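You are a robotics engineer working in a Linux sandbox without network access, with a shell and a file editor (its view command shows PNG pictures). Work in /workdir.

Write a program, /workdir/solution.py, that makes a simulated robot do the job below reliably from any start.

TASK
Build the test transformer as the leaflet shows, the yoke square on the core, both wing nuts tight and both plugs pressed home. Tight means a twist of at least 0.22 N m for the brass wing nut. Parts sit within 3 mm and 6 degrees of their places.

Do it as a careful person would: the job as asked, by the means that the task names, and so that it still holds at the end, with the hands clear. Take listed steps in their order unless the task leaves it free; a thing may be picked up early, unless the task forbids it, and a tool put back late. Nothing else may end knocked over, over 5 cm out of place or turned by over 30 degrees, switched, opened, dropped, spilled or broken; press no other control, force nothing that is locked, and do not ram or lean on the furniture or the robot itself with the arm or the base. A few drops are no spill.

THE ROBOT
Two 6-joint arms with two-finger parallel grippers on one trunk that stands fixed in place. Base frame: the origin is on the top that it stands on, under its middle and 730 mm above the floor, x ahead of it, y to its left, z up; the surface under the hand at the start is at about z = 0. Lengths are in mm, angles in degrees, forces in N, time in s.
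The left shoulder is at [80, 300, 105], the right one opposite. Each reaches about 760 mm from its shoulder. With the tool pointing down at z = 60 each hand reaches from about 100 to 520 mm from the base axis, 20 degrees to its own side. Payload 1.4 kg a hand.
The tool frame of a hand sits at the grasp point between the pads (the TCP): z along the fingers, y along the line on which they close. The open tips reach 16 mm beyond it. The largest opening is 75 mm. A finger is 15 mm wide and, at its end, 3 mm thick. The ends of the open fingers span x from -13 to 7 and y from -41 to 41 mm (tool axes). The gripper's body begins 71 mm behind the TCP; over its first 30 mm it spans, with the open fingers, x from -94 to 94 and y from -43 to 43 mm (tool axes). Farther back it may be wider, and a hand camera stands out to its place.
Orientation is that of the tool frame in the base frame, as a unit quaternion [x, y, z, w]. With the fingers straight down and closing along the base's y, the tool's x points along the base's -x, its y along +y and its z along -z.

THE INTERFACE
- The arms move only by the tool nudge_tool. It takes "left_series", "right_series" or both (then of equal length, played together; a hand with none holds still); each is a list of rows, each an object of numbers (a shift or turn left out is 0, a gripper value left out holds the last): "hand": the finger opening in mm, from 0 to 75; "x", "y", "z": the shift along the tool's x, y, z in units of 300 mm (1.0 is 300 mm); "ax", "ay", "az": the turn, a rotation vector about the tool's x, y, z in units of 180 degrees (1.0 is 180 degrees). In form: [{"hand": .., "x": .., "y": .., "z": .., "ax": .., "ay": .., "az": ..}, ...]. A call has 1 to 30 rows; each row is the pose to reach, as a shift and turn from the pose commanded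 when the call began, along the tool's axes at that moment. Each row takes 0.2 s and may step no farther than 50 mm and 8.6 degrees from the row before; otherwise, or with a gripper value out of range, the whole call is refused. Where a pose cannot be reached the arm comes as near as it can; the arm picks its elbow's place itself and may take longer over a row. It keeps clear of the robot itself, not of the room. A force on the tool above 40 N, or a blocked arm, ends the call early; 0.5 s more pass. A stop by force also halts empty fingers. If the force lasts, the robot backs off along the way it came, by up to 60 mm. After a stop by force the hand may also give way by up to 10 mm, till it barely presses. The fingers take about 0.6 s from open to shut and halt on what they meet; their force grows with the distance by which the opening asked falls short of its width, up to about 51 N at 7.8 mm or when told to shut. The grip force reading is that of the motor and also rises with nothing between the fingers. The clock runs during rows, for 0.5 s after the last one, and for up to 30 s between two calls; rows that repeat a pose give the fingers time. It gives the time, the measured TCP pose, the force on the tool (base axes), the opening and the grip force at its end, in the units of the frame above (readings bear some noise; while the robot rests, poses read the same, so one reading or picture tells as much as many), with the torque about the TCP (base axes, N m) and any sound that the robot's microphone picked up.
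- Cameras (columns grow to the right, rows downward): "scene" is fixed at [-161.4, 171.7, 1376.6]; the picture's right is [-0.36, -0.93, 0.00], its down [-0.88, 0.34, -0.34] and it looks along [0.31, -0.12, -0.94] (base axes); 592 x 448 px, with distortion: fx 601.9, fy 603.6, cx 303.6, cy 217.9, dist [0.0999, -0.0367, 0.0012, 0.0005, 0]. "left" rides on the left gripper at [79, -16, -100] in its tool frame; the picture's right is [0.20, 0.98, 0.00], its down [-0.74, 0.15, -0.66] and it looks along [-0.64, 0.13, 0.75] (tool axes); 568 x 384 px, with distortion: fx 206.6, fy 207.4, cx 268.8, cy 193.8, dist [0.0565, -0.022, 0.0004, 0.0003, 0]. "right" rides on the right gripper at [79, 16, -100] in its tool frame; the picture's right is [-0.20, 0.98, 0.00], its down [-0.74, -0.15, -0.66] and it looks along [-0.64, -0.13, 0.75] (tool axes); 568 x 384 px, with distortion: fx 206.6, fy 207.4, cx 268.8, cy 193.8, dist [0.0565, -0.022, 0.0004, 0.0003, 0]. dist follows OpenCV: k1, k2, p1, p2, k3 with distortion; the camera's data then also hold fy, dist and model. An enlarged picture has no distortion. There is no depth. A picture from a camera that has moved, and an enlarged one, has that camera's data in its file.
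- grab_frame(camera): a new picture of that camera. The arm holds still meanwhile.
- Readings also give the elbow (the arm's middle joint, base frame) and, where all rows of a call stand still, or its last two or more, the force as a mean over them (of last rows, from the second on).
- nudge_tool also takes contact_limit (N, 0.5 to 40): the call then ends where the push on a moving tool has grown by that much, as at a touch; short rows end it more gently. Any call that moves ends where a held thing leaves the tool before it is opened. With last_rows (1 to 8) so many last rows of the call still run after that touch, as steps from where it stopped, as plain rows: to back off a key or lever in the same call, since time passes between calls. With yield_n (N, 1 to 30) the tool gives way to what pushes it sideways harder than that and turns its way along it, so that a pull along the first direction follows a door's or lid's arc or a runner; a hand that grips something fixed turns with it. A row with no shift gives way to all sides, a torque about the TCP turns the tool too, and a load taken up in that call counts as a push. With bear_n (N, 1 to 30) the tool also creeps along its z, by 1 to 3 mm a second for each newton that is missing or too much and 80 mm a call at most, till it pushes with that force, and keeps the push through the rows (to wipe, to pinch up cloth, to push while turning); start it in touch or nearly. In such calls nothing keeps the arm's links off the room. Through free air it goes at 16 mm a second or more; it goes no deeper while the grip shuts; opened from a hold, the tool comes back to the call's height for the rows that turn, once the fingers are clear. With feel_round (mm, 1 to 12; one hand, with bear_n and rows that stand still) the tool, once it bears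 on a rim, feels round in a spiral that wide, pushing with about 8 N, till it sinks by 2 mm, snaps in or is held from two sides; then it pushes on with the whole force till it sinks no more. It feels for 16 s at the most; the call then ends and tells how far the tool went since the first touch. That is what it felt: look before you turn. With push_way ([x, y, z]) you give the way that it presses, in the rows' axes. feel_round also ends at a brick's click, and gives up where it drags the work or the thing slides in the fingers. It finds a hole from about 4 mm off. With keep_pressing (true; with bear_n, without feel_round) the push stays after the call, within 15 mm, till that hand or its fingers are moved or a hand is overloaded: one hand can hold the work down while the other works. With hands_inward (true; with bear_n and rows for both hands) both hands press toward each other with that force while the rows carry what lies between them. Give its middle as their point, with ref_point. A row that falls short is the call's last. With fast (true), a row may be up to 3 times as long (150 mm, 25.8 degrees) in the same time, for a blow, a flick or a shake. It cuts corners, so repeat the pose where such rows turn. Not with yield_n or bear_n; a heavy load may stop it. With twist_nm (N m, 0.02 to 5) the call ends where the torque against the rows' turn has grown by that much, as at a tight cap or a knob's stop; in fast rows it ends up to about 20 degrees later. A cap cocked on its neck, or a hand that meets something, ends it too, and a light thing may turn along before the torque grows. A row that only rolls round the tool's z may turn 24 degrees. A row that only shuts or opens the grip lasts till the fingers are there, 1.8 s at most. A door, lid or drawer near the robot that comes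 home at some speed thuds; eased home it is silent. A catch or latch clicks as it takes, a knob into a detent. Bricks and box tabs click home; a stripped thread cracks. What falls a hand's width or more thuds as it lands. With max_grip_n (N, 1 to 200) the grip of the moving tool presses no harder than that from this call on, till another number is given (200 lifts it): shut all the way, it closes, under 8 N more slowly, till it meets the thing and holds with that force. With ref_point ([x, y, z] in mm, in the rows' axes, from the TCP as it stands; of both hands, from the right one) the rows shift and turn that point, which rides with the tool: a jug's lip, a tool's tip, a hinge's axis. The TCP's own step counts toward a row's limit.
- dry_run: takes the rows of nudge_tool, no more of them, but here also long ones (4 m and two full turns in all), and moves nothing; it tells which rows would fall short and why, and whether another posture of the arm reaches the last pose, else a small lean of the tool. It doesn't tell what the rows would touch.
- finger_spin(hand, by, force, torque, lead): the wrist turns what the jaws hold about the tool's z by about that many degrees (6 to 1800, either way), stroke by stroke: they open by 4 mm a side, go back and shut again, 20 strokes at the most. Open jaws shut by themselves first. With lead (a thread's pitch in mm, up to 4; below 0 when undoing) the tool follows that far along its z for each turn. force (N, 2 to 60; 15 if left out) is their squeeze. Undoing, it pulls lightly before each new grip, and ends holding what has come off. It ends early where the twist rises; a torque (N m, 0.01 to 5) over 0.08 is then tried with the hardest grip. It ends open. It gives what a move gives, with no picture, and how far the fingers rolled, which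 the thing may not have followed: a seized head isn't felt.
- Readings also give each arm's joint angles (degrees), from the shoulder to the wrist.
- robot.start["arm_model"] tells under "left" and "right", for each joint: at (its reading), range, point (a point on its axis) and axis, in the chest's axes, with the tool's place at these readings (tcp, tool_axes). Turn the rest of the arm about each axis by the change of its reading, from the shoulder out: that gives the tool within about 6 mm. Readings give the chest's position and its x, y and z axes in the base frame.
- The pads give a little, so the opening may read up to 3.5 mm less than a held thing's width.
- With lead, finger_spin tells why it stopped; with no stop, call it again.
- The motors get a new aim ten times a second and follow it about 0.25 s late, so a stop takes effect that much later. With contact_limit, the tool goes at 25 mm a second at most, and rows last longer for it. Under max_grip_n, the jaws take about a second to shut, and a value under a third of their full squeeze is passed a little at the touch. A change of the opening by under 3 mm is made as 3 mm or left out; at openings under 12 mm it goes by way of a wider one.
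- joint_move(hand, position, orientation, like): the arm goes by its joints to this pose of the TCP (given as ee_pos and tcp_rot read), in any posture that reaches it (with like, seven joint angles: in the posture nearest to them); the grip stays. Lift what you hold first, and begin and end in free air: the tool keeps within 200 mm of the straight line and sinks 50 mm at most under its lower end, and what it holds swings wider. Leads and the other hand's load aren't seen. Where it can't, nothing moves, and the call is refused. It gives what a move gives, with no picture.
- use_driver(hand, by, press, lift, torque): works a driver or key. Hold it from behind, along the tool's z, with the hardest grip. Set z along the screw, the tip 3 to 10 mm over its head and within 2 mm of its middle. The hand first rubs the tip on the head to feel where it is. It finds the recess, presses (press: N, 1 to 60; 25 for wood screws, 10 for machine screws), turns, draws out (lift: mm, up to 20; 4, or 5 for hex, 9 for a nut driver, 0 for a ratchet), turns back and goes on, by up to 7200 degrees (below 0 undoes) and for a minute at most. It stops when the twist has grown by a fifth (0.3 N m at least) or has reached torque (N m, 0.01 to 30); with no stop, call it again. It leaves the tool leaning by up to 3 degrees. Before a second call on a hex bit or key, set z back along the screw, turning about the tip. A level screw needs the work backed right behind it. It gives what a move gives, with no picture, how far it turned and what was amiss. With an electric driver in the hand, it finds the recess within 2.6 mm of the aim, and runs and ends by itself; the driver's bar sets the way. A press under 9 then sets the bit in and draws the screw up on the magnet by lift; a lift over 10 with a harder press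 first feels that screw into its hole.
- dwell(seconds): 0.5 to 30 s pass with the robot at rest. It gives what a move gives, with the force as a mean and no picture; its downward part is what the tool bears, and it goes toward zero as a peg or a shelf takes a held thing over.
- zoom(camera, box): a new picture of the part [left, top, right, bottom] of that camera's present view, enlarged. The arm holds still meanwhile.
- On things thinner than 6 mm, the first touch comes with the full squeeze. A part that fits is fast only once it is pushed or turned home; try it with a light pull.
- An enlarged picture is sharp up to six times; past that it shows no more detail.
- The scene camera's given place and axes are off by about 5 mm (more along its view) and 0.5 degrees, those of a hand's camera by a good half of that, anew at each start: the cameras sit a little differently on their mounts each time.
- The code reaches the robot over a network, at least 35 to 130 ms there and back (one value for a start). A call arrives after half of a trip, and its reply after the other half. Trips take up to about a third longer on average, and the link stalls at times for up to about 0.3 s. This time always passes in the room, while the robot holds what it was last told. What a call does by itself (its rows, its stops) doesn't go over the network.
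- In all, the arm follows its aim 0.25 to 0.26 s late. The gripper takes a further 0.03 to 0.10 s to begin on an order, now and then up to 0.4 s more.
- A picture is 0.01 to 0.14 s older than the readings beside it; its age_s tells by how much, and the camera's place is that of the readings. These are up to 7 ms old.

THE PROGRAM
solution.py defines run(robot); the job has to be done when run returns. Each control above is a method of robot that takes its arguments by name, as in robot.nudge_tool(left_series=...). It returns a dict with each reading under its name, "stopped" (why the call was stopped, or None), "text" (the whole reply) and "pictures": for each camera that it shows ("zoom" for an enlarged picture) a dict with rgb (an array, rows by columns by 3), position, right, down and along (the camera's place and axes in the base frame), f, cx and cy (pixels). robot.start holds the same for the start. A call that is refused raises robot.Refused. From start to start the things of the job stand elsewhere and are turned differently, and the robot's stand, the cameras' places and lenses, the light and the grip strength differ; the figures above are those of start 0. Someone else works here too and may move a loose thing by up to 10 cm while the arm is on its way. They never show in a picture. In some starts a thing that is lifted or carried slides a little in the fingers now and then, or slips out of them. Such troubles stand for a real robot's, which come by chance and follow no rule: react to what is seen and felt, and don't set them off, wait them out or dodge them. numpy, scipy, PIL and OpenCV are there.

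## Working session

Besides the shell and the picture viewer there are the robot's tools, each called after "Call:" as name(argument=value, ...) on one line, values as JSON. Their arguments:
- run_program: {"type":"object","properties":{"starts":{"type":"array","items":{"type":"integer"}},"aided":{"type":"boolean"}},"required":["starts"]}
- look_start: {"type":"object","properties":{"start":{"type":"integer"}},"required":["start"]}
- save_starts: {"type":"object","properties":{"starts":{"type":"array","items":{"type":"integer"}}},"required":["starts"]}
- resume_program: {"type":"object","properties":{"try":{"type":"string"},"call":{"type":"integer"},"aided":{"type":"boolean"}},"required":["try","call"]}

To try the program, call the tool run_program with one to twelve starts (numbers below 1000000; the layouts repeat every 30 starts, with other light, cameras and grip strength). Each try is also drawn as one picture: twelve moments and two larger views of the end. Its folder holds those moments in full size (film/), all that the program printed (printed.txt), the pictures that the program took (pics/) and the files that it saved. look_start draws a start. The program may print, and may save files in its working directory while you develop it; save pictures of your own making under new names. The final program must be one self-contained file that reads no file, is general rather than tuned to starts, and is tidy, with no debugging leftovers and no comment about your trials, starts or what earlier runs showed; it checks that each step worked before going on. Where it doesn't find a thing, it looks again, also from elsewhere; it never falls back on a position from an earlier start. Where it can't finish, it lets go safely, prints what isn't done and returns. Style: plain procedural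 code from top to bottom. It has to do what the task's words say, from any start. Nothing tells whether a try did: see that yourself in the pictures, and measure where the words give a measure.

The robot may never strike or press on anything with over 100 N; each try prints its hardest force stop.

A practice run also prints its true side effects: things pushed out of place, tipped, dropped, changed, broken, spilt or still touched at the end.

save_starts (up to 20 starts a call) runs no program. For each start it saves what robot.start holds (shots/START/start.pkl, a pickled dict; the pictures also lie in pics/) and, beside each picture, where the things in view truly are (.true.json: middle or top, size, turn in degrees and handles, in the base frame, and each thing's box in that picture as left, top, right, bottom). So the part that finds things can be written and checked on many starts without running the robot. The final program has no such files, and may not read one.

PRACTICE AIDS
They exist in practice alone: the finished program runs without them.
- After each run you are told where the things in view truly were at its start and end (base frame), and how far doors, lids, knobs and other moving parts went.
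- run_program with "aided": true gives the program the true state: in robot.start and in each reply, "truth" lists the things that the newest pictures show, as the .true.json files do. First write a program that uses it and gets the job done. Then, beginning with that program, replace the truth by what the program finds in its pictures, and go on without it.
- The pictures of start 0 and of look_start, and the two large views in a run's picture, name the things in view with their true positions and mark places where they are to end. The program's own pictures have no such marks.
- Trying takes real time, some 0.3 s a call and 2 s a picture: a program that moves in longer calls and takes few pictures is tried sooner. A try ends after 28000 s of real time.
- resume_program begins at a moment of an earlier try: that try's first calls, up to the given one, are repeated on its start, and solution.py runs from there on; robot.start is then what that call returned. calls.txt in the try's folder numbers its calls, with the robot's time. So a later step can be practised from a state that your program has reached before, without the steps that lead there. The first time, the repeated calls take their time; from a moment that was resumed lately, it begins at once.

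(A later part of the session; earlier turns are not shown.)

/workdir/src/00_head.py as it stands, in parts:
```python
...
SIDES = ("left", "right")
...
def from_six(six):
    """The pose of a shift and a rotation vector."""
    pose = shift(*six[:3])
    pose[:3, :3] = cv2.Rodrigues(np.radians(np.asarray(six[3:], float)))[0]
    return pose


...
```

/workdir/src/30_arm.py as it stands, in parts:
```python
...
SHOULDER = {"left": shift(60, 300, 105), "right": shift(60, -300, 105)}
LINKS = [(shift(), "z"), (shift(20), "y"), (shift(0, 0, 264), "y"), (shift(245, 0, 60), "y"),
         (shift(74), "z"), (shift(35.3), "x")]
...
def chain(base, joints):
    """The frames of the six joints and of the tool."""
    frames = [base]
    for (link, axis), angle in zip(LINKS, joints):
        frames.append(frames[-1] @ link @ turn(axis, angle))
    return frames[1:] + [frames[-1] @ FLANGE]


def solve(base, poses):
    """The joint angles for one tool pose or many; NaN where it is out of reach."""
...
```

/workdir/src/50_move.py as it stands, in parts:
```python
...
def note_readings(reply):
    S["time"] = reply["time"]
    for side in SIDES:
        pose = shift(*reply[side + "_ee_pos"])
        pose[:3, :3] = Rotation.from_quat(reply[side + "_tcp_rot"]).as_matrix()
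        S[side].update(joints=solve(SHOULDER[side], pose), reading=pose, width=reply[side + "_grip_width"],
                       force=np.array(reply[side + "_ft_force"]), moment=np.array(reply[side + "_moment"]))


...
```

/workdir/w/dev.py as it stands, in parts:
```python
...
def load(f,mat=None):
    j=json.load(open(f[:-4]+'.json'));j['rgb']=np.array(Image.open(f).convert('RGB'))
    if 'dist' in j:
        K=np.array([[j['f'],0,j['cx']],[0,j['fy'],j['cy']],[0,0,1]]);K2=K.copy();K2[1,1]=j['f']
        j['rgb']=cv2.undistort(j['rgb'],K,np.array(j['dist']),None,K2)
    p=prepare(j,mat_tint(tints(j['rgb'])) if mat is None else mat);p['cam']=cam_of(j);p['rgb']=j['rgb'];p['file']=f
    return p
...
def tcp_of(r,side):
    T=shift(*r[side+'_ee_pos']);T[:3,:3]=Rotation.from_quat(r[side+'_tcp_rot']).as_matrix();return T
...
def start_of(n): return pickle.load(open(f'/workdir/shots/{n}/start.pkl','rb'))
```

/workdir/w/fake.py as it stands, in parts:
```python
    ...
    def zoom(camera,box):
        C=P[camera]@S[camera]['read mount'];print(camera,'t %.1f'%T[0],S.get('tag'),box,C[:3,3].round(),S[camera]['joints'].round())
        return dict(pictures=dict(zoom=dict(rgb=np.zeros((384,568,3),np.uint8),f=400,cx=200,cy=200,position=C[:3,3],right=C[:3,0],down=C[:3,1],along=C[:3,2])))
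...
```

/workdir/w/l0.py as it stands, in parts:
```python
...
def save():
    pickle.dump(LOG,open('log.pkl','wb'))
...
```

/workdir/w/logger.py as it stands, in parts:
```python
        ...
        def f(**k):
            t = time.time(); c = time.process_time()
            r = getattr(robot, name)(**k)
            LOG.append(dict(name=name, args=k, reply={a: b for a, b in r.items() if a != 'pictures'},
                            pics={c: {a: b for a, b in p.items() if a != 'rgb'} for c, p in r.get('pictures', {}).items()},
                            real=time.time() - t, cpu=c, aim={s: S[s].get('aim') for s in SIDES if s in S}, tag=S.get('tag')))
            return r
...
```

Call:
run_program(starts=[0,2,7])

```text
start 0: the program ran to its end; ended at 671 s after 509 calls; force stops 0; side effects: core bar is still touched; picture: runs/009_start0/film.png
truly, at the start (base frame, mm): fibre spacer middle [270.0, 175.0, 14.0], turned -90.0 degrees; red coil middle [358.0, 192.0, 35.0], turned -65.0 degrees; fibre spacer middle [319.0, -221.0, 14.0], turned 92.0 degrees; blue coil middle [422.0, -224.0, 35.0], turned 139.0 degrees; insulating plate middle [280.0, 335.0, 25.0], turned -90.0 degrees; iron yoke middle [380.0, 335.0, 23.0], turned -86.0 degrees; clamp bar middle [455.0, 270.0, 26.0], turned -90.0 degrees; brass wing nut middle [327.0, -280.0, 18.0], turned 179.0 degrees; brass wing nut middle [270.0, -340.0, 20.0], turned -60.0 degrees; bridging plug middle [415.0, -301.0, 17.0], turned -35.0 degrees; lamp plug middle [492.0, -114.0, 17.0], turned 30.0 degrees; black measuring lead middle [461.0, 472.0, 2.0]; yellow measuring lead middle [462.0, -472.0, 2.0]; transformer leaflet middle [645.0, 228.0, 133.0], turned -90.0 degrees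; red measuring lead middle [461.0, 525.0, 2.0]; blue measuring lead middle [461.0, -525.0, 2.0]
truly, at the end (base frame, mm): red coil middle [337.0, 42.0, 87.0], turned -90.0 degrees; blue coil middle [337.0, -42.0, 87.0], turned -90.0 degrees; insulating plate middle [345.0, 0.0, 115.0], turned -90.0 degrees; iron yoke middle [344.0, 0.0, 133.0], turned -90.0 degrees; clamp bar middle [344.0, 13.0, 174.0], turned 90.0 degrees; brass wing nut middle [324.0, -280.0, 17.0], turned 179.0 degrees; brass wing nut middle [270.0, -340.0, 20.0], turned -60.0 degrees; bridging plug middle [415.0, -301.0, 17.0], turned -35.0 degrees; lamp plug middle [492.0, -114.0, 17.0], turned 30.0 degrees; transformer stand middle [345.0, 0.0, 89.0], turned -90.0 degrees; transformer kit board middle [365.0, 0.0, 13.0], turned -90.0 degrees; yellow measuring lead middle [462.0, -472.0, 2.0]; blue antistatic t-shirt middle [635.0, -117.0, 49.0], its own corners (two of the hem, then the upper outer ends) [[543.0, -126.0, 10.0], [645.0, -98.0, 7.0], [554.0, -246.0, 17.0], [567.0, -58.0, 6.0]], the middle of its top edge [743.0, -149.0, 10.0], 12% lying open; blue measuring lead middle [461.0, -525.0, 2.0]; washing basket middle [643.0, -140.0, 60.0], turned -90.0 degrees; transformer leaflet middle [645.0, 228.0, 133.0], turned -90.0 degrees
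43
   moved in hand [ 0.  -0.   0.  -0.1 -0.1  0.1]
 547.8 stand met 0.92 like 0.24 seen 0.05 n 85
   off by [ 6.23 -3.97 22.88 -1.88 -2.37  0.67]
   settled 3 [-0.02 -0.1  -1.43] 
 554.5 stand met 0.92 like 0.67 seen 0.19 n 108
   off by [-0.38 -0.4  -1.46 -0.08  0.29  0.01]
   settled 2 [ 0.02  0.25 -0.02] 
 558.2 stand met 0.88 like 0.41 seen 0.13 n 115
   off by [-1.33 -0.52  0.   -0.14  0.13 -0.04]
   settled 3 [0.22 0.02 0.35] 
 564.0 stand met 0.89 like 0.47 seen 0.12 n 113
   off by [-0.43 -0.25  0.54 -0.33  0.12  0.03]
   settled 3 [0.62 0.32 1.33] 
 569.8 stand met 0.94 like 0.44 seen 0.12 n 116
   off by [ 0.19  0.46  1.74 -0.13  0.    0.08]
   settled 3 [-0.01 -0.14 -1.22] 
   peck short 0.27 [ 1.9 -2.8  1. ] [ 0.03 -0.45]
   down [ 0.12 -0.08  0.11] [ 0.   1.  -0.2]
PLAN yoke left True tilt 15 call 440
 586.1 see yoke met 0.90 like 0.82 seen 1.00 n 215
 588.6 see yoke met 0.86 like 0.81 seen 1.00 n 233
   settled 3 [-0.11 -0.86 -1.04] 
   closed yoke 25.8 of 26
 598.7 held yoke met 0.95 like 0.78 seen 0.94 n 174
   moved in hand [-0.2 -0.1 -0.1  0.1  0.   0. ]
 603.6 held yoke met 0.86 like 0.80 seen 0.94 n 174
   moved in hand [-0.   0.   0.   0.1 -0.2 -0. ]
 603.6 stand met 0.94 like 0.55 seen 0.11 n 96
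   off by [-1.74  3.31 -1.41  1.27  1.58  0.36]
   settled 3 [-1.29  1.76 -0.51] 
 609.4 stand met 0.88 like 0.48 seen 0.08 n 91
   off by [-1.67  1.91 -0.9   0.25  0.29  0.08]
   settled 3 [ 0.37 -0.44  2.82] 
 615.2 stand met 0.90 like 0.58 seen 0.09 n 92
   off by [-0.01 -0.07  2.78 -0.12 -0.04  0.16]
   settled 3 [ 0.32 -0.33 -0.72] 
 620.9 stand met 0.93 like 0.27 seen 0.07 n 95
   off by [-0.49 -0.57 -1.09 -0.17  0.05 -0.04]
   settled 3 [-0.5   0.99 -0.23] 
 627.0 stand met 0.88 like 0.07 seen 0.04 n 95
   off by [-0.94  0.34  0.87 -0.06  0.   -0.01]
   settled 3 [ 0.08 -0.73 -0.82] 
   peck short 1.24 [ 3.4 -2.8 -1.3] [0.65 0.17]
   down [ 0.65  0.17 -0.26] [ 3.4 -2.8 -1.3]
PLAN bar left True tilt 25 call 487
 644.3 see bar met 0.93 like 0.86 seen 0.45 n 214
 646.5 see bar met 0.83 like 0.85 seen 0.52 n 229
   settled 3 [-0.68  0.02 -1.12] 
   closed bar 21.4 of 22
 656.4 held bar met 0.76 like 0.85 seen 0.65 n 195
   moved in hand [ 0.4  0.8  0.5 -1.8 -0.5  1.3]
 664.6 held bar met 0.87 like 0.53 seen 0.70 n 196
   moved in hand [-0.8 -1.  -1.5 -2.8  1.1  1. ]
 664.6 stand met 0.80 like 0.21 seen 0.02 n 59
   off by [-4.01  0.22  7.69 -1.49  2.57  1.05]
   settled 3 [ 0.11 -0.12 -0.64] 
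 670.9 stand met 1.00 like 0.11 seen 0.01 n 23

start 2: the program ran to its end; ended at 676 s after 583 calls; force stops 0; side effects: core bar is still touched; picture: runs/009_start2/film.png
truly, at the start (base frame, mm): fibre spacer middle [259.0, 255.0, 14.0], turned 76.0 degrees; red coil middle [358.0, 242.0, 35.0], turned -65.0 degrees; fibre spacer middle [264.0, -165.0, 14.0], turned 126.0 degrees; blue coil middle [357.0, -142.0, 35.0], turned -110.0 degrees; insulating plate middle [280.0, 385.0, 25.0], turned -90.0 degrees; iron yoke middle [380.0, 385.0, 23.0], turned -86.0 degrees; clamp bar middle [455.0, 320.0, 26.0], turned -90.0 degrees; brass wing nut middle [332.0, -220.0, 18.0], turned -143.0 degrees; brass wing nut middle [335.0, -291.0, 18.0], turned -99.0 degrees; bridging plug middle [430.0, -271.0, 17.0], turned 12.0 degrees; lamp plug middle [423.0, -374.0, 17.0], turned -119.0 degrees; yellow measuring lead middle [462.0, -422.0, 2.0]; blue measuring lead middle [461.0, -475.0, 2.0]; transformer leaflet middle [645.0, 278.0, 133.0], turned -90.0 degrees; yellow test plug middle [592.0, -408.0, 7.0], turned -90.0 degrees; black measuring lead middle [461.0, 522.0, 2.0]
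truly, at the end (base frame, mm): red coil middle [337.0, 92.0, 87.0], turned -90.0 degrees; blue coil middle [337.0, 8.0, 87.0], turned -90.0 degrees; insulating plate middle [345.0, 50.0, 115.0], turned 90.0 degrees; iron yoke middle [347.0, 50.0, 133.0], turned -90.0 degrees; clamp bar middle [345.0, 49.0, 174.0], turned 90.0 degrees; brass wing nut middle [330.0, -222.0, 17.0], turned -142.0 degrees; brass wing nut middle [335.0, -288.0, 17.0], turned -99.0 degrees; bridging plug middle [430.0, -271.0, 17.0], turned 12.0 degrees; lamp plug middle [423.0, -374.0, 17.0], turned -119.0 degrees; transformer stand middle [345.0, 50.0, 89.0], turned -90.0 degrees; transformer kit board middle [365.0, 50.0, 13.0], turned -90.0 degrees; blue antistatic t-shirt middle [635.0, -67.0, 49.0], its own corners (two of the hem, then the upper outer ends) [[543.0, -76.0, 10.0], [645.0, -48.0, 7.0], [554.0, -196.0, 17.0], [567.0, -8.0, 6.0]], the middle of its top edge [743.0, -99.0, 10.0], 12% lying open; yellow measuring lead middle [462.0, -422.0, 2.0]; blue measuring lead middle [461.0, -475.0, 2.0]; washing basket middle [643.0, -90.0, 60.0], turned -90.0 degrees; transformer leaflet middle [645.0, 278.0, 133.0], turned -90.0 degrees
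27  1.19  0.18  0.15 -0.21]
   settled 3 [-0.22 -0.39 -0.1 ] 
 575.9 stand met 0.86 like 0.51 seen 0.15 n 152
   off by [-1.06 -0.18  0.   -0.01  0.18 -0.13]
   settled 3 [-0.26 -0.01 -0.18] 
   peck short 1.63 [ 0.6 -0.8  0.3] [0.3  0.02]
   down [ 0.03 -0.11 -0.38] [ 0.9 -1.1  2. ]
PLAN yoke left True tilt 20 call 510
 592.7 see yoke met 1.00 like 0.85 seen 1.00 n 229
 594.7 see yoke met 0.79 like 0.78 seen 1.00 n 230
   settled 0 [-0.32  0.17  0.13] 
   closed yoke 25.9 of 26
 600.5 held yoke met 0.85 like 0.77 seen 0.96 n 177
   moved in hand [ 0.4  0.2 -0.7 -0.2  0.1 -0.2]
 605.4 held yoke met 0.92 like 0.82 seen 0.96 n 177
   moved in hand [ 0.1 -0.3 -0.1  0.4 -0.1  0.2]
 605.4 stand met 0.80 like 0.46 seen 0.10 n 117
   off by [-3.74  4.26 -0.79  1.68  2.29 -0.03]
   settled 3 [-0.75  2.01 -1.68] 
 611.1 stand met 0.79 like 0.08 seen 0.07 n 103
   off by [ 0.18  2.48 -1.79  0.48  0.15  0.29]
   settled 3 [ 0.09 -0.34 -0.09] 
 616.6 stand met 0.78 like 0.10 seen 0.06 n 113
   off by [ 1.04  0.24  0.22 -0.2  -0.25 -0.04]
   settled 2 [-0.1   0.16  0.15] 
 620.3 stand met 0.79 like 0.18 seen 0.10 n 102
   off by [ 0.57  0.54 -0.03  0.02  0.01  0.04]
   settled 1 [0.09 0.12 0.12] 
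 623.0 stand met 0.81 like 0.16 seen 0.10 n 102
   off by [ 0.49  0.46  0.02 -0.    0.01  0.03]
   settled 3 [-0.27 -0.23  0.06] 
   peck short 2.88 [ 0.5 -1.4 -4. ] [ 0.98 -0.51]
 631.1 held yoke met 0.83 like 0.79 seen 0.96 n 177
   moved in hand [-0.   0.  -0.   0.1  0.  -0.1]
 631.1 stand met 0.59 like 0.21 seen 0.06 n 99
   off by [ 0.53 -1.46 -1.4   0.06 -0.2  -0.06]
   settled 3 [-0.97  0.14 -0.62] 
 637.0 stand met 0.82 like 0.08 seen 0.07 n 96
   off by [-1.16  0.55 -1.16  0.05  0.18 -0.23]
   settled 3 [ 0.19 -0.15  0.74] 
 642.6 stand met 0.84 like 0.27 seen 0.10 n 104
   off by [ 0.3  -0.07  0.59 -0.1  -0.08  0.04]
   peck short 1.5 [ 1.1 -0.4 -3.3] [ 0.95 -0.82]
   down [ 0.95 -0.82  0.  ] [ 1.1 -0.4 -3.3]
PLAN bar left True tilt 30 call 565
 654.9 see bar met 1.00 like 0.85 seen 0.44 n 225
 656.9 see bar met 0.90 like 0.89 seen 0.50 n 229
   settled 0 [0.28 0.28 0.  ] 
   closed bar 21.2 of 22
 662.5 held bar met 0.87 like 0.80 seen 0.76 n 203
   moved in hand [-1.   0.1 -1.3  0.2 -0.2 -0. ]
 670.4 held bar met 0.89 like 0.57 seen 0.76 n 202
   moved in hand [ 0.5 -0.2 -0.6 -3.9  0.3  2.3]
 670.4 stand met 0.94 like 0.02 seen 0.01 n 47
   off by [-1.47 -3.14  9.22 -0.79  4.4   0.19]
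   settled 3 [ 0.18 -0.3  -0.6 ] 
 676.4 stand met 0.89 like 0.13 seen 0.01 n 19

start 7: the program ran to its end; ended at 323 s after 229 calls; force stops 0; side effects: none; picture: runs/009_start7/film.png
truly, at the start (base frame, mm): fibre spacer middle [220.0, 275.0, 14.0], turned -90.0 degrees; red coil middle [328.0, 317.0, 35.0], turned 1.0 degrees; fibre spacer middle [220.0, -75.0, 14.0], turned -90.0 degrees; blue coil middle [360.0, -79.0, 35.0], turned 93.0 degrees; insulating plate middle [230.0, 435.0, 25.0], turned -90.0 degrees; iron yoke middle [330.0, 435.0, 23.0], turned -86.0 degrees; clamp bar middle [405.0, 370.0, 26.0], turned -90.0 degrees; brass wing nut middle [229.0, -152.0, 18.0], turned -142.0 degrees; brass wing nut middle [246.0, -238.0, 18.0], turned 153.0 degrees; bridging plug middle [340.0, -187.0, 31.0], turned -77.0 degrees; lamp plug middle [365.0, -298.0, 17.0], turned -90.0 degrees; yellow measuring lead middle [412.0, -372.0, 2.0]; blue measuring lead middle [411.0, -425.0, 2.0]; transformer leaflet middle [595.0, 328.0, 133.0], turned -90.0 degrees; yellow test plug middle [542.0, -358.0, 7.0], turned -90.0 degrees; yellow test plug middle [542.0, -386.0, 7.0], turned -90.0 degrees
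truly, at the end (base frame, mm): fibre spacer middle [295.0, 142.0, 58.0], turned -90.0 degrees; red coil middle [278.0, 248.0, 35.0], turned -114.0 degrees; fibre spacer middle [295.0, 58.0, 58.0], turned -90.0 degrees; blue coil middle [360.0, -79.0, 35.0], turned 93.0 degrees; insulating plate middle [230.0, 435.0, 25.0], turned -90.0 degrees; iron yoke middle [330.0, 435.0, 23.0], turned -86.0 degrees; clamp bar middle [405.0, 370.0, 26.0], turned -90.0 degrees; brass wing nut middle [227.0, -154.0, 17.0], turned -142.0 degrees; brass wing nut middle [244.0, -236.0, 17.0], turned 153.0 degrees; bridging plug middle [362.0, -184.0, 17.0], turned -81.0 degrees; lamp plug middle [365.0, -298.0, 17.0], turned -90.0 degrees; transformer stand middle [295.0, 100.0, 89.0], turned -90.0 degrees; transformer kit board middle [315.0, 100.0, 13.0], turned -90.0 degrees; blue measuring lead middle [411.0, -425.0, 2.0]; yellow measuring lead middle [412.0, -372.0, 2.0]; transformer leaflet middle [595.0, 328.0, 133.0], turned -90.0 degrees
2 held second spacer met 0.70 like 0.72 seen 0.96 n 344
   moved in hand [ 0.1  0.  -0.  -0.1 -0.  -0.3]
 190.2 stand met 0.82 like 0.60 seen 0.66 n 418
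   off by [ 1.72  0.74 -1.24  0.17  0.09  0.56]
   settled 3 [-0.43 -0.04  1.64] 
 195.9 stand met 0.78 like 0.58 seen 0.64 n 400
   off by [ 2.    0.11  1.16  0.07  0.04 -0.1 ]
   settled 3 [-0.19 -0.42  0.15] 
 201.1 stand met 0.78 like 0.54 seen 0.66 n 399
   off by [ 2.02 -0.07 -0.34  0.01 -0.02 -0.12]
   settled 3 [ 0.24 -0.33  0.57] 
 206.5 stand met 0.75 like 0.62 seen 0.66 n 398
   off by [ 1.77  0.15  0.17  0.17 -0.08  0.05]
   settled 3 [-0.67  0.39 -0.13] 
 211.8 stand met 0.76 like 0.60 seen 0.65 n 399
   off by [ 1.31  0.82 -0.59  0.12  0.08  0.08]
   settled 3 [-0.94 -0.86 -0.43] 
   peck short 3.07 [1.  0.8 1.2] [-0.25  0.28]
 220.0 held second spacer met 0.69 like 0.71 seen 0.97 n 345
   moved in hand [-0.1 -0.   0.1  0.1 -0.   0. ]
 220.0 stand met 0.78 like 0.58 seen 0.66 n 400
   off by [ 0.83  1.01 -1.03  0.16  0.19 -0.05]
   settled 3 [-0.24  0.55  2.16] 
 225.7 stand met 0.79 like 0.57 seen 0.63 n 400
   off by [1.   1.13 1.6  0.27 0.03 0.13]
   settled 3 [ 0.33 -0.36  2.09] 
 231.0 stand met 0.79 like 0.54 seen 0.63 n 397
   off by [ 1.61  0.61  1.73  0.17 -0.11  0.21]
   settled 3 [0.18 0.12 1.37] 
 236.3 stand met 0.80 like 0.55 seen 0.65 n 399
   off by [ 1.98  0.51  1.03  0.08 -0.08  0.14]
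   settled 3 [-0.16  0.18  0.52] 
 241.6 stand met 0.77 like 0.56 seen 0.67 n 397
   off by [ 1.35  0.66  0.11  0.27  0.1  -0.11]
   settled 3 [0.34 0.94 0.52] 
   peck short -1.86 [1.5 1.9 1.2] [-0.36  0.55]
   down [-0.69  1.23 -0.01] [2.3 2.3 1.9]
PLAN red coil left False tilt 0 call 198
 282.8 see red coil met 0.84 like 0.88 seen 1.00 n 412
 284.9 see red coil met 0.80 like 0.89 seen 1.00 n 495
   settled 3 [-0.03 -0.04 -0.34] 
   closed red coil 55.7 of 56
 293.3 held red coil met 0.77 like 0.89 seen 0.98 n 445
   moved in hand [-0.4  0.  -0.2  0.   0.2 -0.3]
 298.0 held red coil met 0.82 like 0.91 seen 0.98 n 445
   moved in hand [-0.1 -0.   0.1  0.1  0.1 -0. ]
PLAN red coil left True tilt 60 call 216
 308.4 see red coil met 0.78 like 0.89 seen 0.63 n 366
 310.5 see red coil met 0.81 like 0.83 seen 1.00 n 439
   settled 3 [ 0.13 -0.48 -0.41] 
   closed red coil 55.4 of 56
 320.2 held red coil met 0.80 like 0.90 seen 1.00 n 224
   moved in hand [ 1.1  0.1 -1.2  0.9 -0.8  0. ]
   STOPPED stopped in row 10 (left hand): the held thing left the tool; the commanded pose is now the measured one
```

```bash
cd /workdir; grep -E "peck|down|PLAN|closed|STOP|search|tips" runs/009_start0/printed.txt | cut -c1-110 | head -70; cat > w/lag.py <<'E'
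import sys; sys.path.insert(0,'/workdir/w')
from dev import *
L=pickle.load(open(sys.argv[1]+'/log.pkl','rb'));a,b=int(sys.argv[2]),int(sys.argv[3])
N=[(i,e) for i,e in enumerate(L) if e['name']=='nudge_tool']
prev=None
for (i,e) in N:
    side='left' if 'left_series' in e['args'] else 'right'
    if i+1>=len(L): break
    aim=L[i+1]['aim'][side];q=solve(SHOULDER[side],tcp_of(e['reply'],side))
    if a<=i<b: print(i,side[0],len(e['args'][side+'_series']),'daim',aim-e['aim'][side],'dq',q-prev,'aim-q',aim-q)
    prev=q
E
python3 w/lag.py runs/009_start7 150 178
```

```text
tips left 0.9 [ 1.2 -1.9  1.7]
tips right 0.94 [ 1.4 -0.6 -1.3]
  58.5 search red coil met 0.86 like 0.89 seen 0.89 n 210
  58.5 search blue coil met 0.92 like 0.87 seen 1.00 n 244
  58.5 search plate met 0.90 like 0.88 seen 0.98 n 282
  58.5 search bar met 0.95 like 0.76 seen 0.80 n 198
  58.5 search yoke met 1.00 like 0.78 seen 0.89 n 148
  58.5 search holder met 0.93 like 0.85 seen 1.00 n 123
  58.5 search first spacer met 1.00 like 0.87 seen 1.00 n 111
  58.5 search second spacer met 0.91 like 0.88 seen 1.00 n 138
  58.5 search lamp plug met 0.84 like 0.88 seen 1.00 n 45
  58.5 search bridging plug met 0.88 like 0.83 seen 0.97 n 56
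  58.5 search first nut met 0.91 like 0.85 seen 1.00 n 66
  58.5 search second nut met 0.85 like 0.80 seen 1.00 n 48
PLAN first spacer left True tilt 10 call 43
   closed first spacer 47.0 of 48
   peck short 0.86 [ 1.  -0.9  0.8] [ 0.66 -0.59]
   down [ 0.62 -0.51 -0.39] [ 1.9 -3.   1.3]
PLAN second spacer right True tilt 15 call 88
   closed second spacer 47.0 of 48
   peck short 5.48 [2.  1.9 2.3] [-1.97 -0.71]
   peck short 3.59 [0.4 0.9 2.8] [0.24 1.36]
   peck short 1.08 [0.2 1.5 1.4] [0.06 1.34]
   down [0.25 1.74 2.35] [1.8 2.  1.8]
PLAN red coil left True tilt 60 call 178
   closed red coil 55.6 of 56
   peck short 3.14 [ 0.  -1.1 -1.7] [1.06 0.71]
   peck short 3.07 [-0.3 -1.  -1.2] [-0.14  0.01]
   peck short 4.44 [ 0.5 -2.7 -0.6] [0.17 0.01]
   peck short 5.03 [-1.1 -1.5 -0.5] [ 1.28 -0.38]
   peck short 1.7 [ 0.  -0.2 -2.5] [ 0.06 -0.03]
   down [1.55 1.16 0.77] [-1.1  1.2 -0.8]
PLAN blue coil right False tilt 25 call 314
   closed blue coil 55.8 of 56
PLAN blue coil left True tilt 50 call 330
   closed blue coil 55.3 of 56
   peck short 4.43 [-0.6 -1.  -1.5] [ 0.72 -0.74]
   peck short -0.6 [ 1.3 -2.4 -2.7] [-0.08  0.48]
   down [0.94 0.65 2.66] [-0.2 -1.4 -1.5]
PLAN plate left True tilt 15 call 395
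   closed plate 47.0 of 48
   peck short 0.27 [ 1.9 -2.8  1. ] [ 0.03 -0.45]
   down [ 0.12 -0.08  0.11] [ 0.   1.  -0.2]
PLAN yoke left True tilt 15 call 440
   closed yoke 25.8 of 26
   peck short 1.24 [ 3.4 -2.8 -1.3] [0.65 0.17]
   down [ 0.65  0.17 -0.26] [ 3.4 -2.8 -1.3]
PLAN bar left True tilt 25 call 487
   closed bar 21.4 of 22
150 r 3 daim [ 0.2  -0.13  0.22  0.05 -0.11  0.23] dq [ 0.07 -0.02 -0.09  0.29  0.11  0.22] aim-q [ 0.23 -0.   -0.15 -0.11  0.12  0.02]
151 r 2 daim [-0.04  0.18 -0.1  -0.11 -0.03 -0.09] dq [-0.08  0.26 -0.42  0.06  0.   -0.07] aim-q [ 0.26 -0.09  0.18 -0.28  0.09  0.01]
152 r 2 daim [ 0.02 -0.03  0.24 -0.16 -0.03 -0.03] dq [-0.01 -0.02  0.04 -0.01  0.   -0.01] aim-q [ 0.29 -0.09  0.39 -0.43  0.06 -0.02]
153 r 2 daim [ 0.03 -0.01  0.21 -0.15 -0.03 -0.02] dq [ 0.11 -0.14  0.49 -0.34  0.01 -0.22] aim-q [ 0.21  0.03  0.11 -0.24  0.02  0.18]
154 r 2 daim [-0.06  0.1  -0.18  0.12 -0.04  0.15] dq [ 0.06  0.02 -0.04  0.   -0.14  0.21] aim-q [ 0.09  0.1  -0.03 -0.12  0.13  0.12]
156 r 3 daim [ 0.13 -0.34  0.38 -0.03 -0.19  0.17] dq [-0.01 -0.03  0.07 -0.04  0.   -0.01] aim-q [ 0.23 -0.2   0.28 -0.11 -0.06  0.3 ]
157 r 2 daim [-0.05  0.1  -0.2   0.15  0.07  0.01] dq [0. 0. 0. 0. 0. 0.] aim-q [ 0.18 -0.1   0.07  0.04  0.01  0.31]
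158 r 2 daim [-0.05  0.1  -0.2   0.15  0.07  0.01] dq [0. 0. 0. 0. 0. 0.] aim-q [ 0.13  0.01 -0.13  0.19  0.08  0.32]
159 r 2 daim [-0.05  0.1  -0.2   0.15  0.07  0.01] dq [-0.01 -0.02  0.04 -0.01  0.   -0.01] aim-q [ 0.08  0.13 -0.37  0.34  0.14  0.34]
160 r 2 daim [-0.05  0.12 -0.23  0.16  0.07  0.02] dq [-0.06 -0.04  0.1   0.12  0.11  0.35] aim-q [ 0.09  0.3  -0.7   0.38  0.1   0.02]
161 r 6 daim [ 0.01 -0.34  2.53 -2.31 -0.03 -0.31] dq [ 0.02  0.06  1.19 -1.23  0.03 -0.22] aim-q [ 0.08 -0.1   0.64 -0.71  0.05 -0.08]
162 r 3 daim [-0.03  0.21 -1.92  1.57 -0.05 -0.1 ] dq [-0.06  0.3  -1.68  1.39  0.01 -0.06] aim-q [ 0.11 -0.19  0.4  -0.52 -0.02 -0.12]
165 r 3 daim [ 0.11 -0.3   0.22  0.09 -0.25 -0.01] dq [ 0.11 -0.24  0.8  -0.53 -0.25 -0.  ] aim-q [ 0.12 -0.26 -0.18  0.1  -0.02 -0.13]
166 r 2 daim [-0.15  0.15 -0.7   0.47  0.17 -0.11] dq [-0.04  0.08 -0.16  0.3   0.03  0.1 ] aim-q [ 0.   -0.19 -0.71  0.26  0.11 -0.34]
167 r 2 daim [-0.12  0.09 -0.57  0.23  0.14 -0.19] dq [-0.07 -0.07 -0.36  0.24  0.15 -0.44] aim-q [-0.05 -0.03 -0.92  0.25  0.11 -0.09]
168 r 2 daim [-0.07  0.14 -0.28  0.04  0.03  0.16] dq [-0.06 -0.01 -0.92  0.24  0.04 -0.06] aim-q [-0.05  0.12 -0.29  0.05  0.1   0.13]
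169 r 2 daim [-0.02  0.15  0.45 -0.15 -0.    0.21] dq [ 0.04  0.11  0.22 -0.02  0.01  0.25] aim-q [-0.11  0.16 -0.06 -0.09  0.09  0.09]
171 r 3 daim [ 0.11 -0.31  0.82 -0.36 -0.25  0.18] dq [-0.07 -0.05  1.15 -0.63  0.07 -0.03] aim-q [ 0.07 -0.1  -0.39  0.19 -0.23  0.3 ]
172 r 2 daim [-0.02  0.09 -0.63  0.35 -0.1   0.03] dq [ 0.02  0.06 -0.47  0.41 -0.26  0.32] aim-q [ 0.02 -0.06 -0.56  0.13 -0.06  0.01]
173 r 2 daim [-0.04  0.04 -0.26  0.02  0.12 -0.22] dq [ 0.08  0.02 -0.09 -0.07  0.11 -0.14] aim-q [-0.09 -0.04 -0.73  0.21 -0.06 -0.07]
174 r 2 daim [-0.1   0.03 -0.19  0.07  0.03 -0.11] dq [-0.11 -0.04 -0.58  0.28 -0.05  0.09] aim-q [-0.09  0.03 -0.34 -0.    0.01 -0.27]
175 r 2 daim [-0.01  0.06  0.28 -0.16  0.06 -0.18] dq [-0.02 -0.04  0.05  0.05 -0.07 -0.36] aim-q [-0.09  0.13 -0.12 -0.21  0.15 -0.09]
177 r 3 daim [ 0.14 -0.32  0.88 -0.43 -0.11  0.33] dq [ 0.04 -0.09  1.03 -0.74 -0.01  0.26] aim-q [ 0.01 -0.1  -0.26  0.1   0.05 -0.02]
```

```bash
cd /workdir && cat > w/tim.py <<'E'
import sys,pickle,numpy as np
for r in sys.argv[1:]:
    L=pickle.load(open(r+'/log.pkl','rb'));N=[e for e in L if e['name']=='nudge_tool'];Z=[e for e in L if e['name']=='zoom']
    print(r,'nudges',len(N),'%.0f s'%sum(e['real'] for e in N),'zooms',len(Z),'%.0f s'%sum(e['real'] for e in Z),'cpu %.0f'%L[-1]['cpu'],'sim',N[-1]['reply']['time'])
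    t=np.array([e['reply']['time'] for e in N]);real=np.array([e['real'] for e in N])
    print('  real per sim s by tenth',[round(real[k].sum()/(t[k[-1]]-t[max(k[0]-1,0)]),1) for k in np.array_split(np.arange(len(N)),10)])
    print('  zoom real',[round(np.mean([Z[i]['real'] for i in k]),1) for k in np.array_split(np.arange(len(Z)),6)])
E
python3 w/tim.py runs/009_start{0,2,7} runs/008_start1; cat w/p1.txt | awk -F'|' '{printf "%s", $1; for(i=2;i<=NF;i++) if ($i ~ /NONE/) printf "|%s",$i; print ""}' | tr '\n' ';'
```

```text
runs/009_start0 nudges 388 2059 s zooms 121 177 s cpu 112 sim 670.9
  real per sim s by tenth [np.float64(2.7), np.float64(3.4), np.float64(3.0), np.float64(2.8), np.float64(3.0), np.float64(3.2), np.float64(2.9), np.float64(3.3), np.float64(3.9), np.float64(3.0)]
  zoom real [np.float64(1.4), np.float64(1.8), np.float64(1.5), np.float64(1.4), np.float64(1.3), np.float64(1.4)]
runs/009_start2 nudges 443 2119 s zooms 140 175 s cpu 100 sim 676.4
  real per sim s by tenth [np.float64(2.8), np.float64(3.2), np.float64(2.8), np.float64(3.1), np.float64(3.1), np.float64(3.2), np.float64(3.2), np.float64(3.3), np.float64(3.8), np.float64(3.3)]
  zoom real [np.float64(1.3), np.float64(1.4), np.float64(1.2), np.float64(1.3), np.float64(1.1), np.float64(1.2)]
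runs/009_start7 nudges 169 944 s zooms 60 77 s cpu 91 sim 323.1
  real per sim s by tenth [np.float64(2.4), np.float64(2.9), np.float64(4.0), np.float64(3.2), np.float64(3.4), np.float64(3.5), np.float64(2.8), np.float64(2.5), np.float64(2.5), np.float64(3.3)]
  zoom real [np.float64(1.2), np.float64(1.3), np.float64(1.5), np.float64(1.3), np.float64(1.3), np.float64(1.1)]
runs/008_start1 nudges 35 240 s zooms 39 67 s cpu 2 sim 99.1
  real per sim s by tenth [np.float64(3.6), np.float64(2.5), np.float64(2.4), np.float64(2.6), np.float64(2.7), np.float64(2.3), np.float64(2.4), np.float64(1.9), np.float64(2.3), np.float64(2.2)]
  zoom real [np.float64(1.7), np.float64(1.7), np.float64(1.9), np.float64(1.7), np.float64(1.7), np.float64(1.5)]
3 10s  ;4 57s  | lam NONE;5 6s  ;6 8s  ;7 33s  ;8 33s  ;9 22s  ;10 10s  ;11 24s  | lam NONE;12 28s  ;13 45s  ;14 45s  ;17 6s  ;18 57s  | bri NONE ;19 33s  ;20 32s  ;21 99s  | nut NONE | nut NONE | bri NONE ;22 14s  | bri NONE ;23 11s  | lam NONE;24 63s  ;25 8s  ;26 24s  ;27 18s  ;28 15s  ;29 32s  | nut NONE ;
```

```bash
cd /workdir && cat > w/show.py <<'E'
import sys,glob,pickle
from PIL import Image,ImageDraw
run=sys.argv[1];cols=int(sys.argv[2]);ids=list(map(int,sys.argv[3:]))
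L=pickle.load(open(run+'/log.pkl','rb'));fs=sorted(glob.glob(run+'/pics/*zoom.png'));Z=[i for i,e in enumerate(L) if e['name']=='zoom']
ims=[]
for i in ids:
    k=i if i<0 else next(k for k,z in enumerate(Z) if z>=i)
    im=Image.open(fs[k]).convert('RGB').resize((426,288));ImageDraw.Draw(im).text((3,3),str(Z[k]),fill=(255,0,255));ims.append(im)
S=Image.new('RGB',(426*cols,288*((len(ims)+cols-1)//cols)))
for k,im in enumerate(ims): S.paste(im,(k%cols*426,k//cols*288))
S.save('/workdir/w/a.png')
E
python3 w/show.py runs/009_start0 4 -1 -2 -3 -4 -5 -7 -12 420 200 193 110 60
```

```text
(no output)
```

View /workdir/w/a.png

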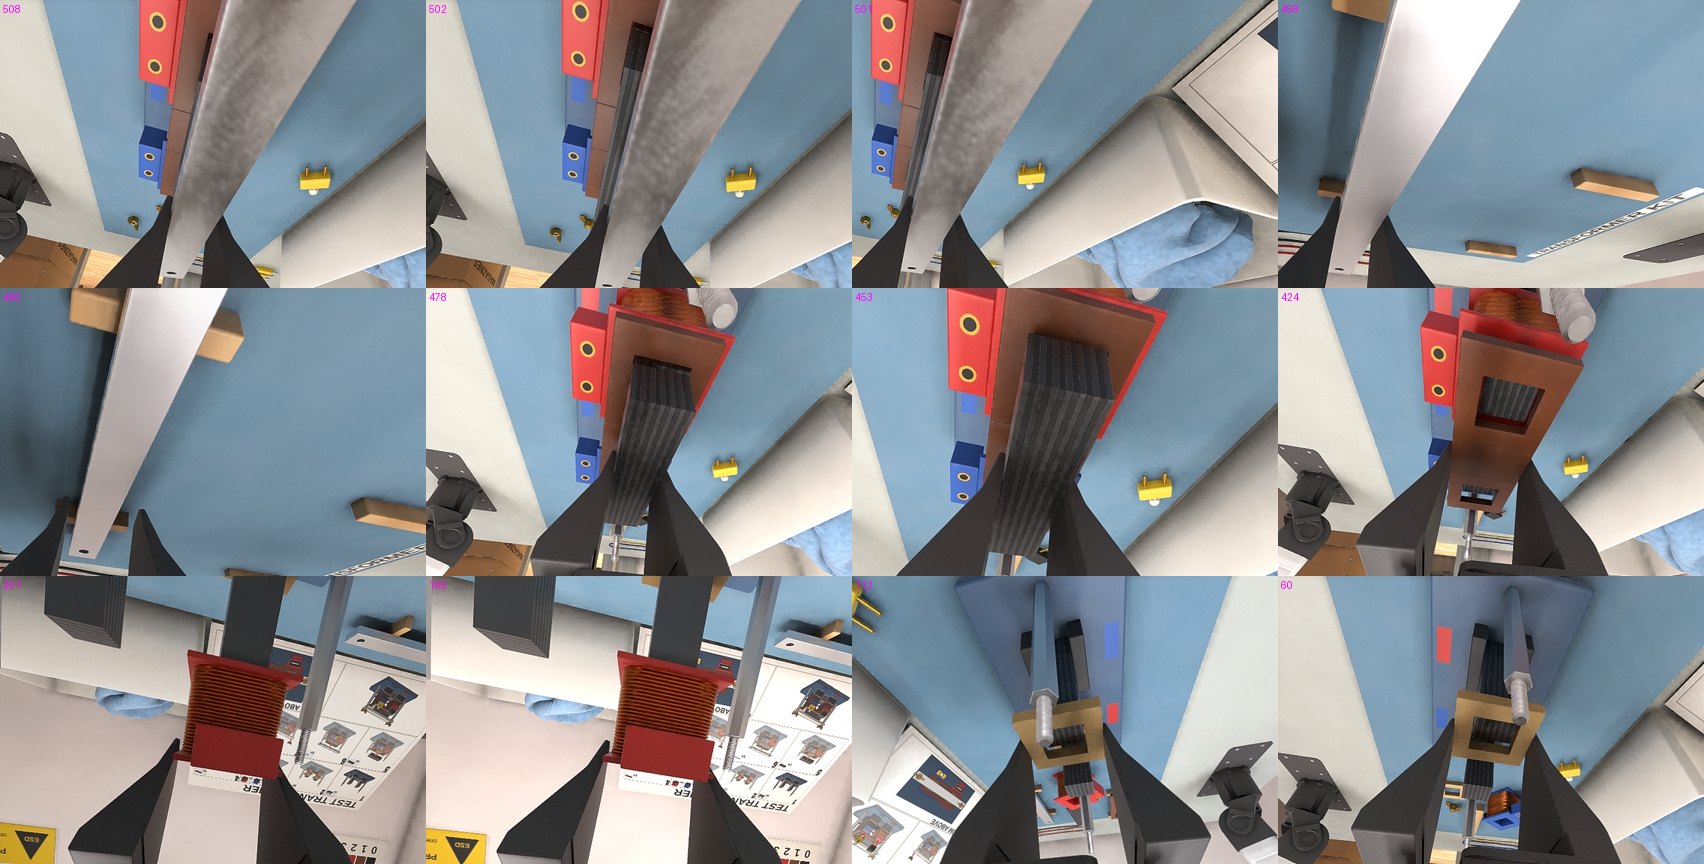

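```bash
cd /workdir && cat > w/stiff.py <<'E'
import sys; sys.path.insert(0,'/workdir/w')
from dev import *
def jac(side,q):
    F=chain(SHOULDER[side],q);p=F[6][:3,3];A=np.array([F[k][:3,'xyz'.index(LINKS[k][1])] for k in range(6)])
    return np.c_[np.cross(A,p-np.array([F[k][:3,3] for k in range(6)]))/1000,A]
for run in sys.argv[1:]:
  L=pickle.load(open(run+'/log.pkl','rb'));st=start_of(int(run.split('start')[-1])%30)
  for side in SIDES:
    C=tcp_of(st,side);X=[];Y=[];D=[];prev=solve(SHOULDER[side],C)
    for e in L:
        if e['name']!='nudge_tool' or side+'_series' not in e['args']: continue
        r=e['args'][side+'_series'][-1];C=C@from_six([r[a]*300 for a in'xyz']+[r['a'+a]*180 for a in'xyz'])
        if e['reply']['stopped']: break
        q=solve(SHOULDER[side],tcp_of(e['reply'],side));X.append(solve(SHOULDER[side],C)-q);Y.append(jac(side,q)@np.r_[e['reply'][side+'_ft_force'],e['reply'][side+'_moment']]);D.append(q-prev);prev=q
    X,Y,D=map(np.array,(X,Y,D));print(run[-8:],side,len(X))
    fit=[np.polyfit(X[:,k],Y[:,k],1) for k in range(6)]
    print('  K Nm/rad',np.degrees([f[0] for f in fit]).round(1),'corr',np.array([np.corrcoef(X[:,k],Y[:,k])[0,1] for k in range(6)]),'zero',np.array([-f[1]/f[0] for f in fit]))
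    print('  band',np.array([(np.median(X[D[:,k]>1,k])-np.median(X[D[:,k]<-1,k]))/2 for k in range(6)]),'mid',np.array([(np.median(X[D[:,k]>1,k])+np.median(X[D[:,k]<-1,k]))/2 for k in range(6)]))
E
python3 w/stiff.py runs/009_start{0,2,7} 2>&1 | grep -v Warn
```

```text
9_start0 left 295
  K Nm/rad [ -3.8 -53.  -67.   -6.9 -10.   -2.8] corr [-0.02 -0.71 -0.57 -0.17 -0.74 -0.11] zero [ 0.03  0.22  0.26  0.35  0.05 -0.11]
  band [0.08 0.45 0.29 0.13 0.17 0.1 ] mid [-0.05 -0.06 -0.12 -0.44  0.02 -0.07]
9_start0 right 93
  K Nm/rad [-19.  -13.7 -38.5  14.9  -5.2  -2.3] corr [-0.22 -0.22 -0.38  0.15 -0.2  -0.12] zero [ 0.02  0.31  0.23 -0.21  0.19  0.13]
  band [0.17 0.22 0.31 0.26 0.27 0.28] mid [-0.03 -0.   -0.06 -0.04  0.08 -0.13]
9_start2 left 279
  K Nm/rad [-15.8 -57.4 -62.3  -8.  -10.4  -1.9] corr [-0.16 -0.77 -0.73 -0.31 -0.7  -0.11] zero [ 0.01  0.16  0.03  0.45 -0.11  0.12]
  band [0.11 0.22 0.37 0.15 0.18 0.12] mid [ 0.02 -0.04 -0.29 -0.08 -0.13  0.08]
9_start2 right 164
  K Nm/rad [-27.1 -51.4 -58.6  -5.8  -9.5  -2.1] corr [-0.12 -0.65 -0.53 -0.18 -0.65 -0.09] zero [ 0.11  0.24  0.28  0.5  -0.07  0.02]
  band [0.15 0.19 0.19 0.13 0.2  0.21] mid [ 0.01  0.01 -0.09 -0.27 -0.12  0.03]
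9_start7 left 64
  K Nm/rad [-22.  -13.9 -54.6   1.6  -2.1  -2.6] corr [-0.43 -0.27 -0.6   0.04 -0.08 -0.18] zero [-0.05  0.14 -0.09 -0.32 -0.06  0.23]
  band [0.15 0.16 0.29 0.25 0.24 0.08] mid [ 0.01  0.04 -0.23  0.02  0.01  0.07]
9_start7 right 104
  K Nm/rad [-19.5   7.8 -36.6   1.8   2.2  -7.2] corr [-0.2   0.06 -0.27  0.01  0.09 -0.28] zero [ 0.15 -0.74  0.06 -0.66 -0.04  0.02]
  band [0.2  0.17 0.03 0.16 0.29 0.22] mid [ 0.13 -0.08  0.14 -0.09 -0.03  0.19]
```

```bash
cd /workdir && cat > w/stiff2.py <<'E'
import sys; sys.path.insert(0,'/workdir/w')
sys.argv=sys.argv[:1]
from stiff import *
for run,rngs in(('runs/009_start0',[(450,486),(195,300)]),('runs/009_start2',[(518,545),(150,330)])):
    L=pickle.load(open(run+'/log.pkl','rb'));st=start_of(int(run.split('start')[-1])%30);side='left'
    C=tcp_of(st,side);R={}
    for i,e in enumerate(L):
        if e['name']!='nudge_tool' or side+'_series' not in e['args']: continue
        r=e['args'][side+'_series'][-1];C=C@from_six([r[a]*300 for a in'xyz']+[r['a'+a]*180 for a in'xyz'])
        q=solve(SHOULDER[side],tcp_of(e['reply'],side));w=round(e['reply']['left_grip_width'])
        R.setdefault(w,[]).append((solve(SHOULDER[side],C)-q,jac(side,q)[:,2],e['reply'][side+'_ft_force']))
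    for w in R:
        if len(R[w])>8:
            x,j,f=(np.median([r[k] for r in R[w]],0) for k in range(3));print(run[-6:],'w',w,len(R[w]),'aim-q',x,'Jz',j,'F',f,'tau80',(np.radians(x)*[80,80,80,10,10,10]/j)[1:4])
E
python3 w/stiff2.py; python3 - <<'E'
import pickle
L=pickle.load(open('/workdir/runs/009_start7/log.pkl','rb'));print(L[-1]['reply']['text'])
E
```

```text
start0 w 75 10 aim-q [ 0.04  0.11  0.07 -0.02 -0.11 -0.08] Jz [ 0.   -0.32 -0.27 -0.03  0.05  0.  ] F [ 0.55 -0.2   0.35] tau80 [-0.48 -0.37  0.15]
start0 w 47 58 aim-q [-0.04 -0.14 -0.   -0.21  0.05  0.05] Jz [ 0.   -0.37 -0.27 -0.02 -0.    0.  ] F [ 0.45 -0.1   0.05] tau80 [0.51 0.   1.7 ]
start0 w 56 101 aim-q [-0.04 -0.73 -0.69 -2.11  1.35  0.03] Jz [ 0.   -0.35 -0.37 -0.12  0.07 -0.01] F [-0.1  0.2 -3.2] tau80 [2.94 2.57 3.03]
start0 w 62 11 aim-q [-0.08  0.21  0.14 -0.58  0.05  0.01] Jz [ 0.   -0.2  -0.27 -0.02 -0.    0.  ] F [ 0.  -0.1  0. ] tau80 [-1.45 -0.73  5.5 ]
start0 w 55 42 aim-q [-0.06 -1.16 -0.46 -1.66  1.49  0.02] Jz [ 0.   -0.42 -0.34 -0.1   0.07 -0.01] F [ 0.3 -0.6 -2.7] tau80 [3.86 1.87 3.03]
start0 w 39 9 aim-q [-0.09  0.33  0.03 -0.28 -0.21 -0.09] Jz [ 0.   -0.3  -0.25 -0.01 -0.    0.  ] F [-1.4  0.  -0.1] tau80 [-1.53 -0.19  3.51]
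start0 w 26 29 aim-q [-0.13 -1.66 -0.75 -0.84 -0.04  0.01] Jz [ 0.   -0.4  -0.28 -0.04 -0.01  0.  ] F [-0.1 -0.2 -5.5] tau80 [5.81 3.67 3.95]
start0 w 21 9 aim-q [-0.01 -0.51 -0.03 -0.36 -0.03 -0.09] Jz [ 0.   -0.39 -0.29 -0.05 -0.03 -0.  ] F [ 0.5 -0.4  0.1] tau80 [1.82 0.13 1.25]
start2 w 75 10 aim-q [ 0.08 -0.11 -0.02  0.06 -0.17  0.11] Jz [ 0.   -0.32 -0.26 -0.01  0.09 -0.  ] F [ 0.4  -0.05  0.2 ] tau80 [ 0.48  0.13 -1.45]
start2 w 47 81 aim-q [-0.01 -0.14 -0.1   0.04 -0.06  0.03] Jz [ 0.   -0.33 -0.26 -0.01  0.   -0.  ] F [ 0.1  0.  -0.4] tau80 [ 0.57  0.56 -1.23]
start2 w 55 106 aim-q [ 0.12 -0.73 -0.96 -2.03  0.93 -0.01] Jz [ 0.   -0.32 -0.37 -0.12  0.07  0.  ] F [-0.25  0.   -3.  ] tau80 [3.2  3.59 2.89]
start2 w 62 10 aim-q [ 0.05  0.07 -0.09  0.18  0.12 -0.08] Jz [ 0.   -0.21 -0.24 -0.    0.02  0.  ] F [-0.2   0.15  0.  ] tau80 [-0.49  0.53 -8.3 ]
start2 w 26 36 aim-q [ 0.01 -1.36 -1.41 -0.57 -0.36 -0.02] Jz [ 0.   -0.36 -0.27 -0.02 -0.01 -0.  ] F [ 0.2  -0.2  -5.25] tau80 [5.3  7.26 4.45]
start2 w 21 9 aim-q [ 0.12  0.03 -0.57  0.09 -0.54 -0.04] Jz [ 0.   -0.36 -0.27 -0.03 -0.04 -0.  ] F [-1.   0.2 -2.3] tau80 [-0.11  2.89 -0.55]
time: 323.1
left_ee_pos: [266.9, 226.2, 245.3]
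left_tcp_rot: [0.05, 0.813, -0.091, 0.573]
left_ft_force: [0.9, 1.0, 1.4]
left_moment: [0.09, 0.1, -0.09]
left_grip_width: 0.0
left_finger_force: 44.9
left_joint angles: [29.6, -59.8, 0.0, 132.9, 36.8, 106.2, 11.2]
left_elbow: [-121.1, 403.2, 238.2]
right_ee_pos: [244.5, -428.7, 263.3]
right_tcp_rot: [0.292, 0.931, -0.065, 0.208]
right_ft_force: [0.3, -0.7, 1.7]
right_moment: [0.0, -0.01, 0.01]
right_grip_width: 55.0
right_finger_force: 0.0
right_joint angles: [-35.0, -14.8, 0.0, 85.1, 84.6, 89.9, -0.1]
right_elbow: [21.0, -273.0, 360.0]
left joints allow a turn about the tool's z of: [140.0, -110.0]
chest position: [0.1, 0.1, 104.8]
chest axes: [[1.0, 0.0, 0.0], [0.0, 1.0, 0.0], [0.0, 0.0, 1.0]]
heard: thud
stopped in row 10 (left hand): the held thing left the tool; the commanded pose is now the measured one/workdir/w/stiff2.py:14: RuntimeWarning: divide by zero encountered in divide
  x,j,f=(np.median([r[k] for r in R[w]],0) for k in range(3));print(run[-6:],'w',w,len(R[w]),'aim-q',x,'Jz',j,'F',f,'tau80',(np.radians(x)*[80,80,80,10,10,10]/j)[1:4])
```

```bash
cd /workdir && cat > w/stiff3.py <<'E'
import sys; sys.path.insert(0,'/workdir/w')
sys.argv=sys.argv[:1]
from stiff import *
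K=np.radians([80,80,80,10,10,10]);rows=[]
for run in('runs/009_start0','runs/009_start2','runs/009_start7'):
  L=pickle.load(open(run+'/log.pkl','rb'));st=start_of(int(run.split('start')[-1])%30)
  for side in SIDES:
    C=tcp_of(st,side);prev=solve(SHOULDER[side],C);T={a:np.array([[-.2]*6,[.2]*6]) for a in(.1,.2,.35,.6,1)}
    for e in L:
        if e['name']!='nudge_tool' or side+'_series' not in e['args']: continue
        R=e['args'][side+'_series'];A=np.array([solve(SHOULDER[side],C@from_six([r[a]*300 for a in'xyz']+[r['a'+a]*180 for a in'xyz'])) for r in R]);r=R[-1];C=C@from_six([r[a]*300 for a in'xyz']+[r['a'+a]*180 for a in'xyz'])
        if e['reply']['stopped']: break
        q=solve(SHOULDER[side],tcp_of(e['reply'],side));w=round(e['reply'][side+'_grip_width']);d=q-prev;prev=q
        if w in(55,56,26,21): continue
        res=A[-1]-q;last=A[-1]-A[max(len(A)-5,0)] if len(A)>4 else d
        for j in range(6):
            if abs(last[j])>.25 and abs(d[j])>.25 and len(R)>2:
                k=int(last[j]>0);rows.append([j,len(R)>8,abs(last[j]),res[j]*np.sign(last[j]),res[j]]+[res[j]-T[a][k,j] for a in T])
                for a in T: T[a][k,j]+=a*(res[j]-T[a][k,j])
rows=np.array(rows);mad=lambda x:1.48*np.median(np.abs(x),0)
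for j in range(6):
    r=rows[rows[:,0]==j];print(j,len(r),'raw+ema sd',mad(r[:,4:]),'band by speed',[round(float(np.median(r[(r[:,2]>a)&(r[:,2]<=b),3])),2) for a,b in((0,.7),(.7,2),(2,5),(5,99))])
E
python3 w/stiff3.py 2>&1 | grep -v -i warn
```

```text
0 91 raw+ema sd [0.24 0.16 0.17 0.18 0.19 0.2 ] band by speed [0.14, 0.16, 0.16, 0.14]
1 165 raw+ema sd [0.41 0.22 0.24 0.25 0.27 0.37] band by speed [0.22, 0.26, 0.32, 0.29]
2 202 raw+ema sd [0.42 0.28 0.28 0.29 0.27 0.35] band by speed [0.18, 0.23, 0.21, 0.36]
3 185 raw+ema sd [0.37 0.25 0.27 0.27 0.34 0.41] band by speed [0.09, 0.21, 0.24, 0.34]
4 91 raw+ema sd [0.37 0.16 0.18 0.22 0.2  0.22] band by speed [0.14, 0.19, 0.38, 0.31]
5 108 raw+ema sd [0.31 0.25 0.24 0.27 0.27 0.32] band by speed [0.1, 0.18, 0.21, 0.25]
```

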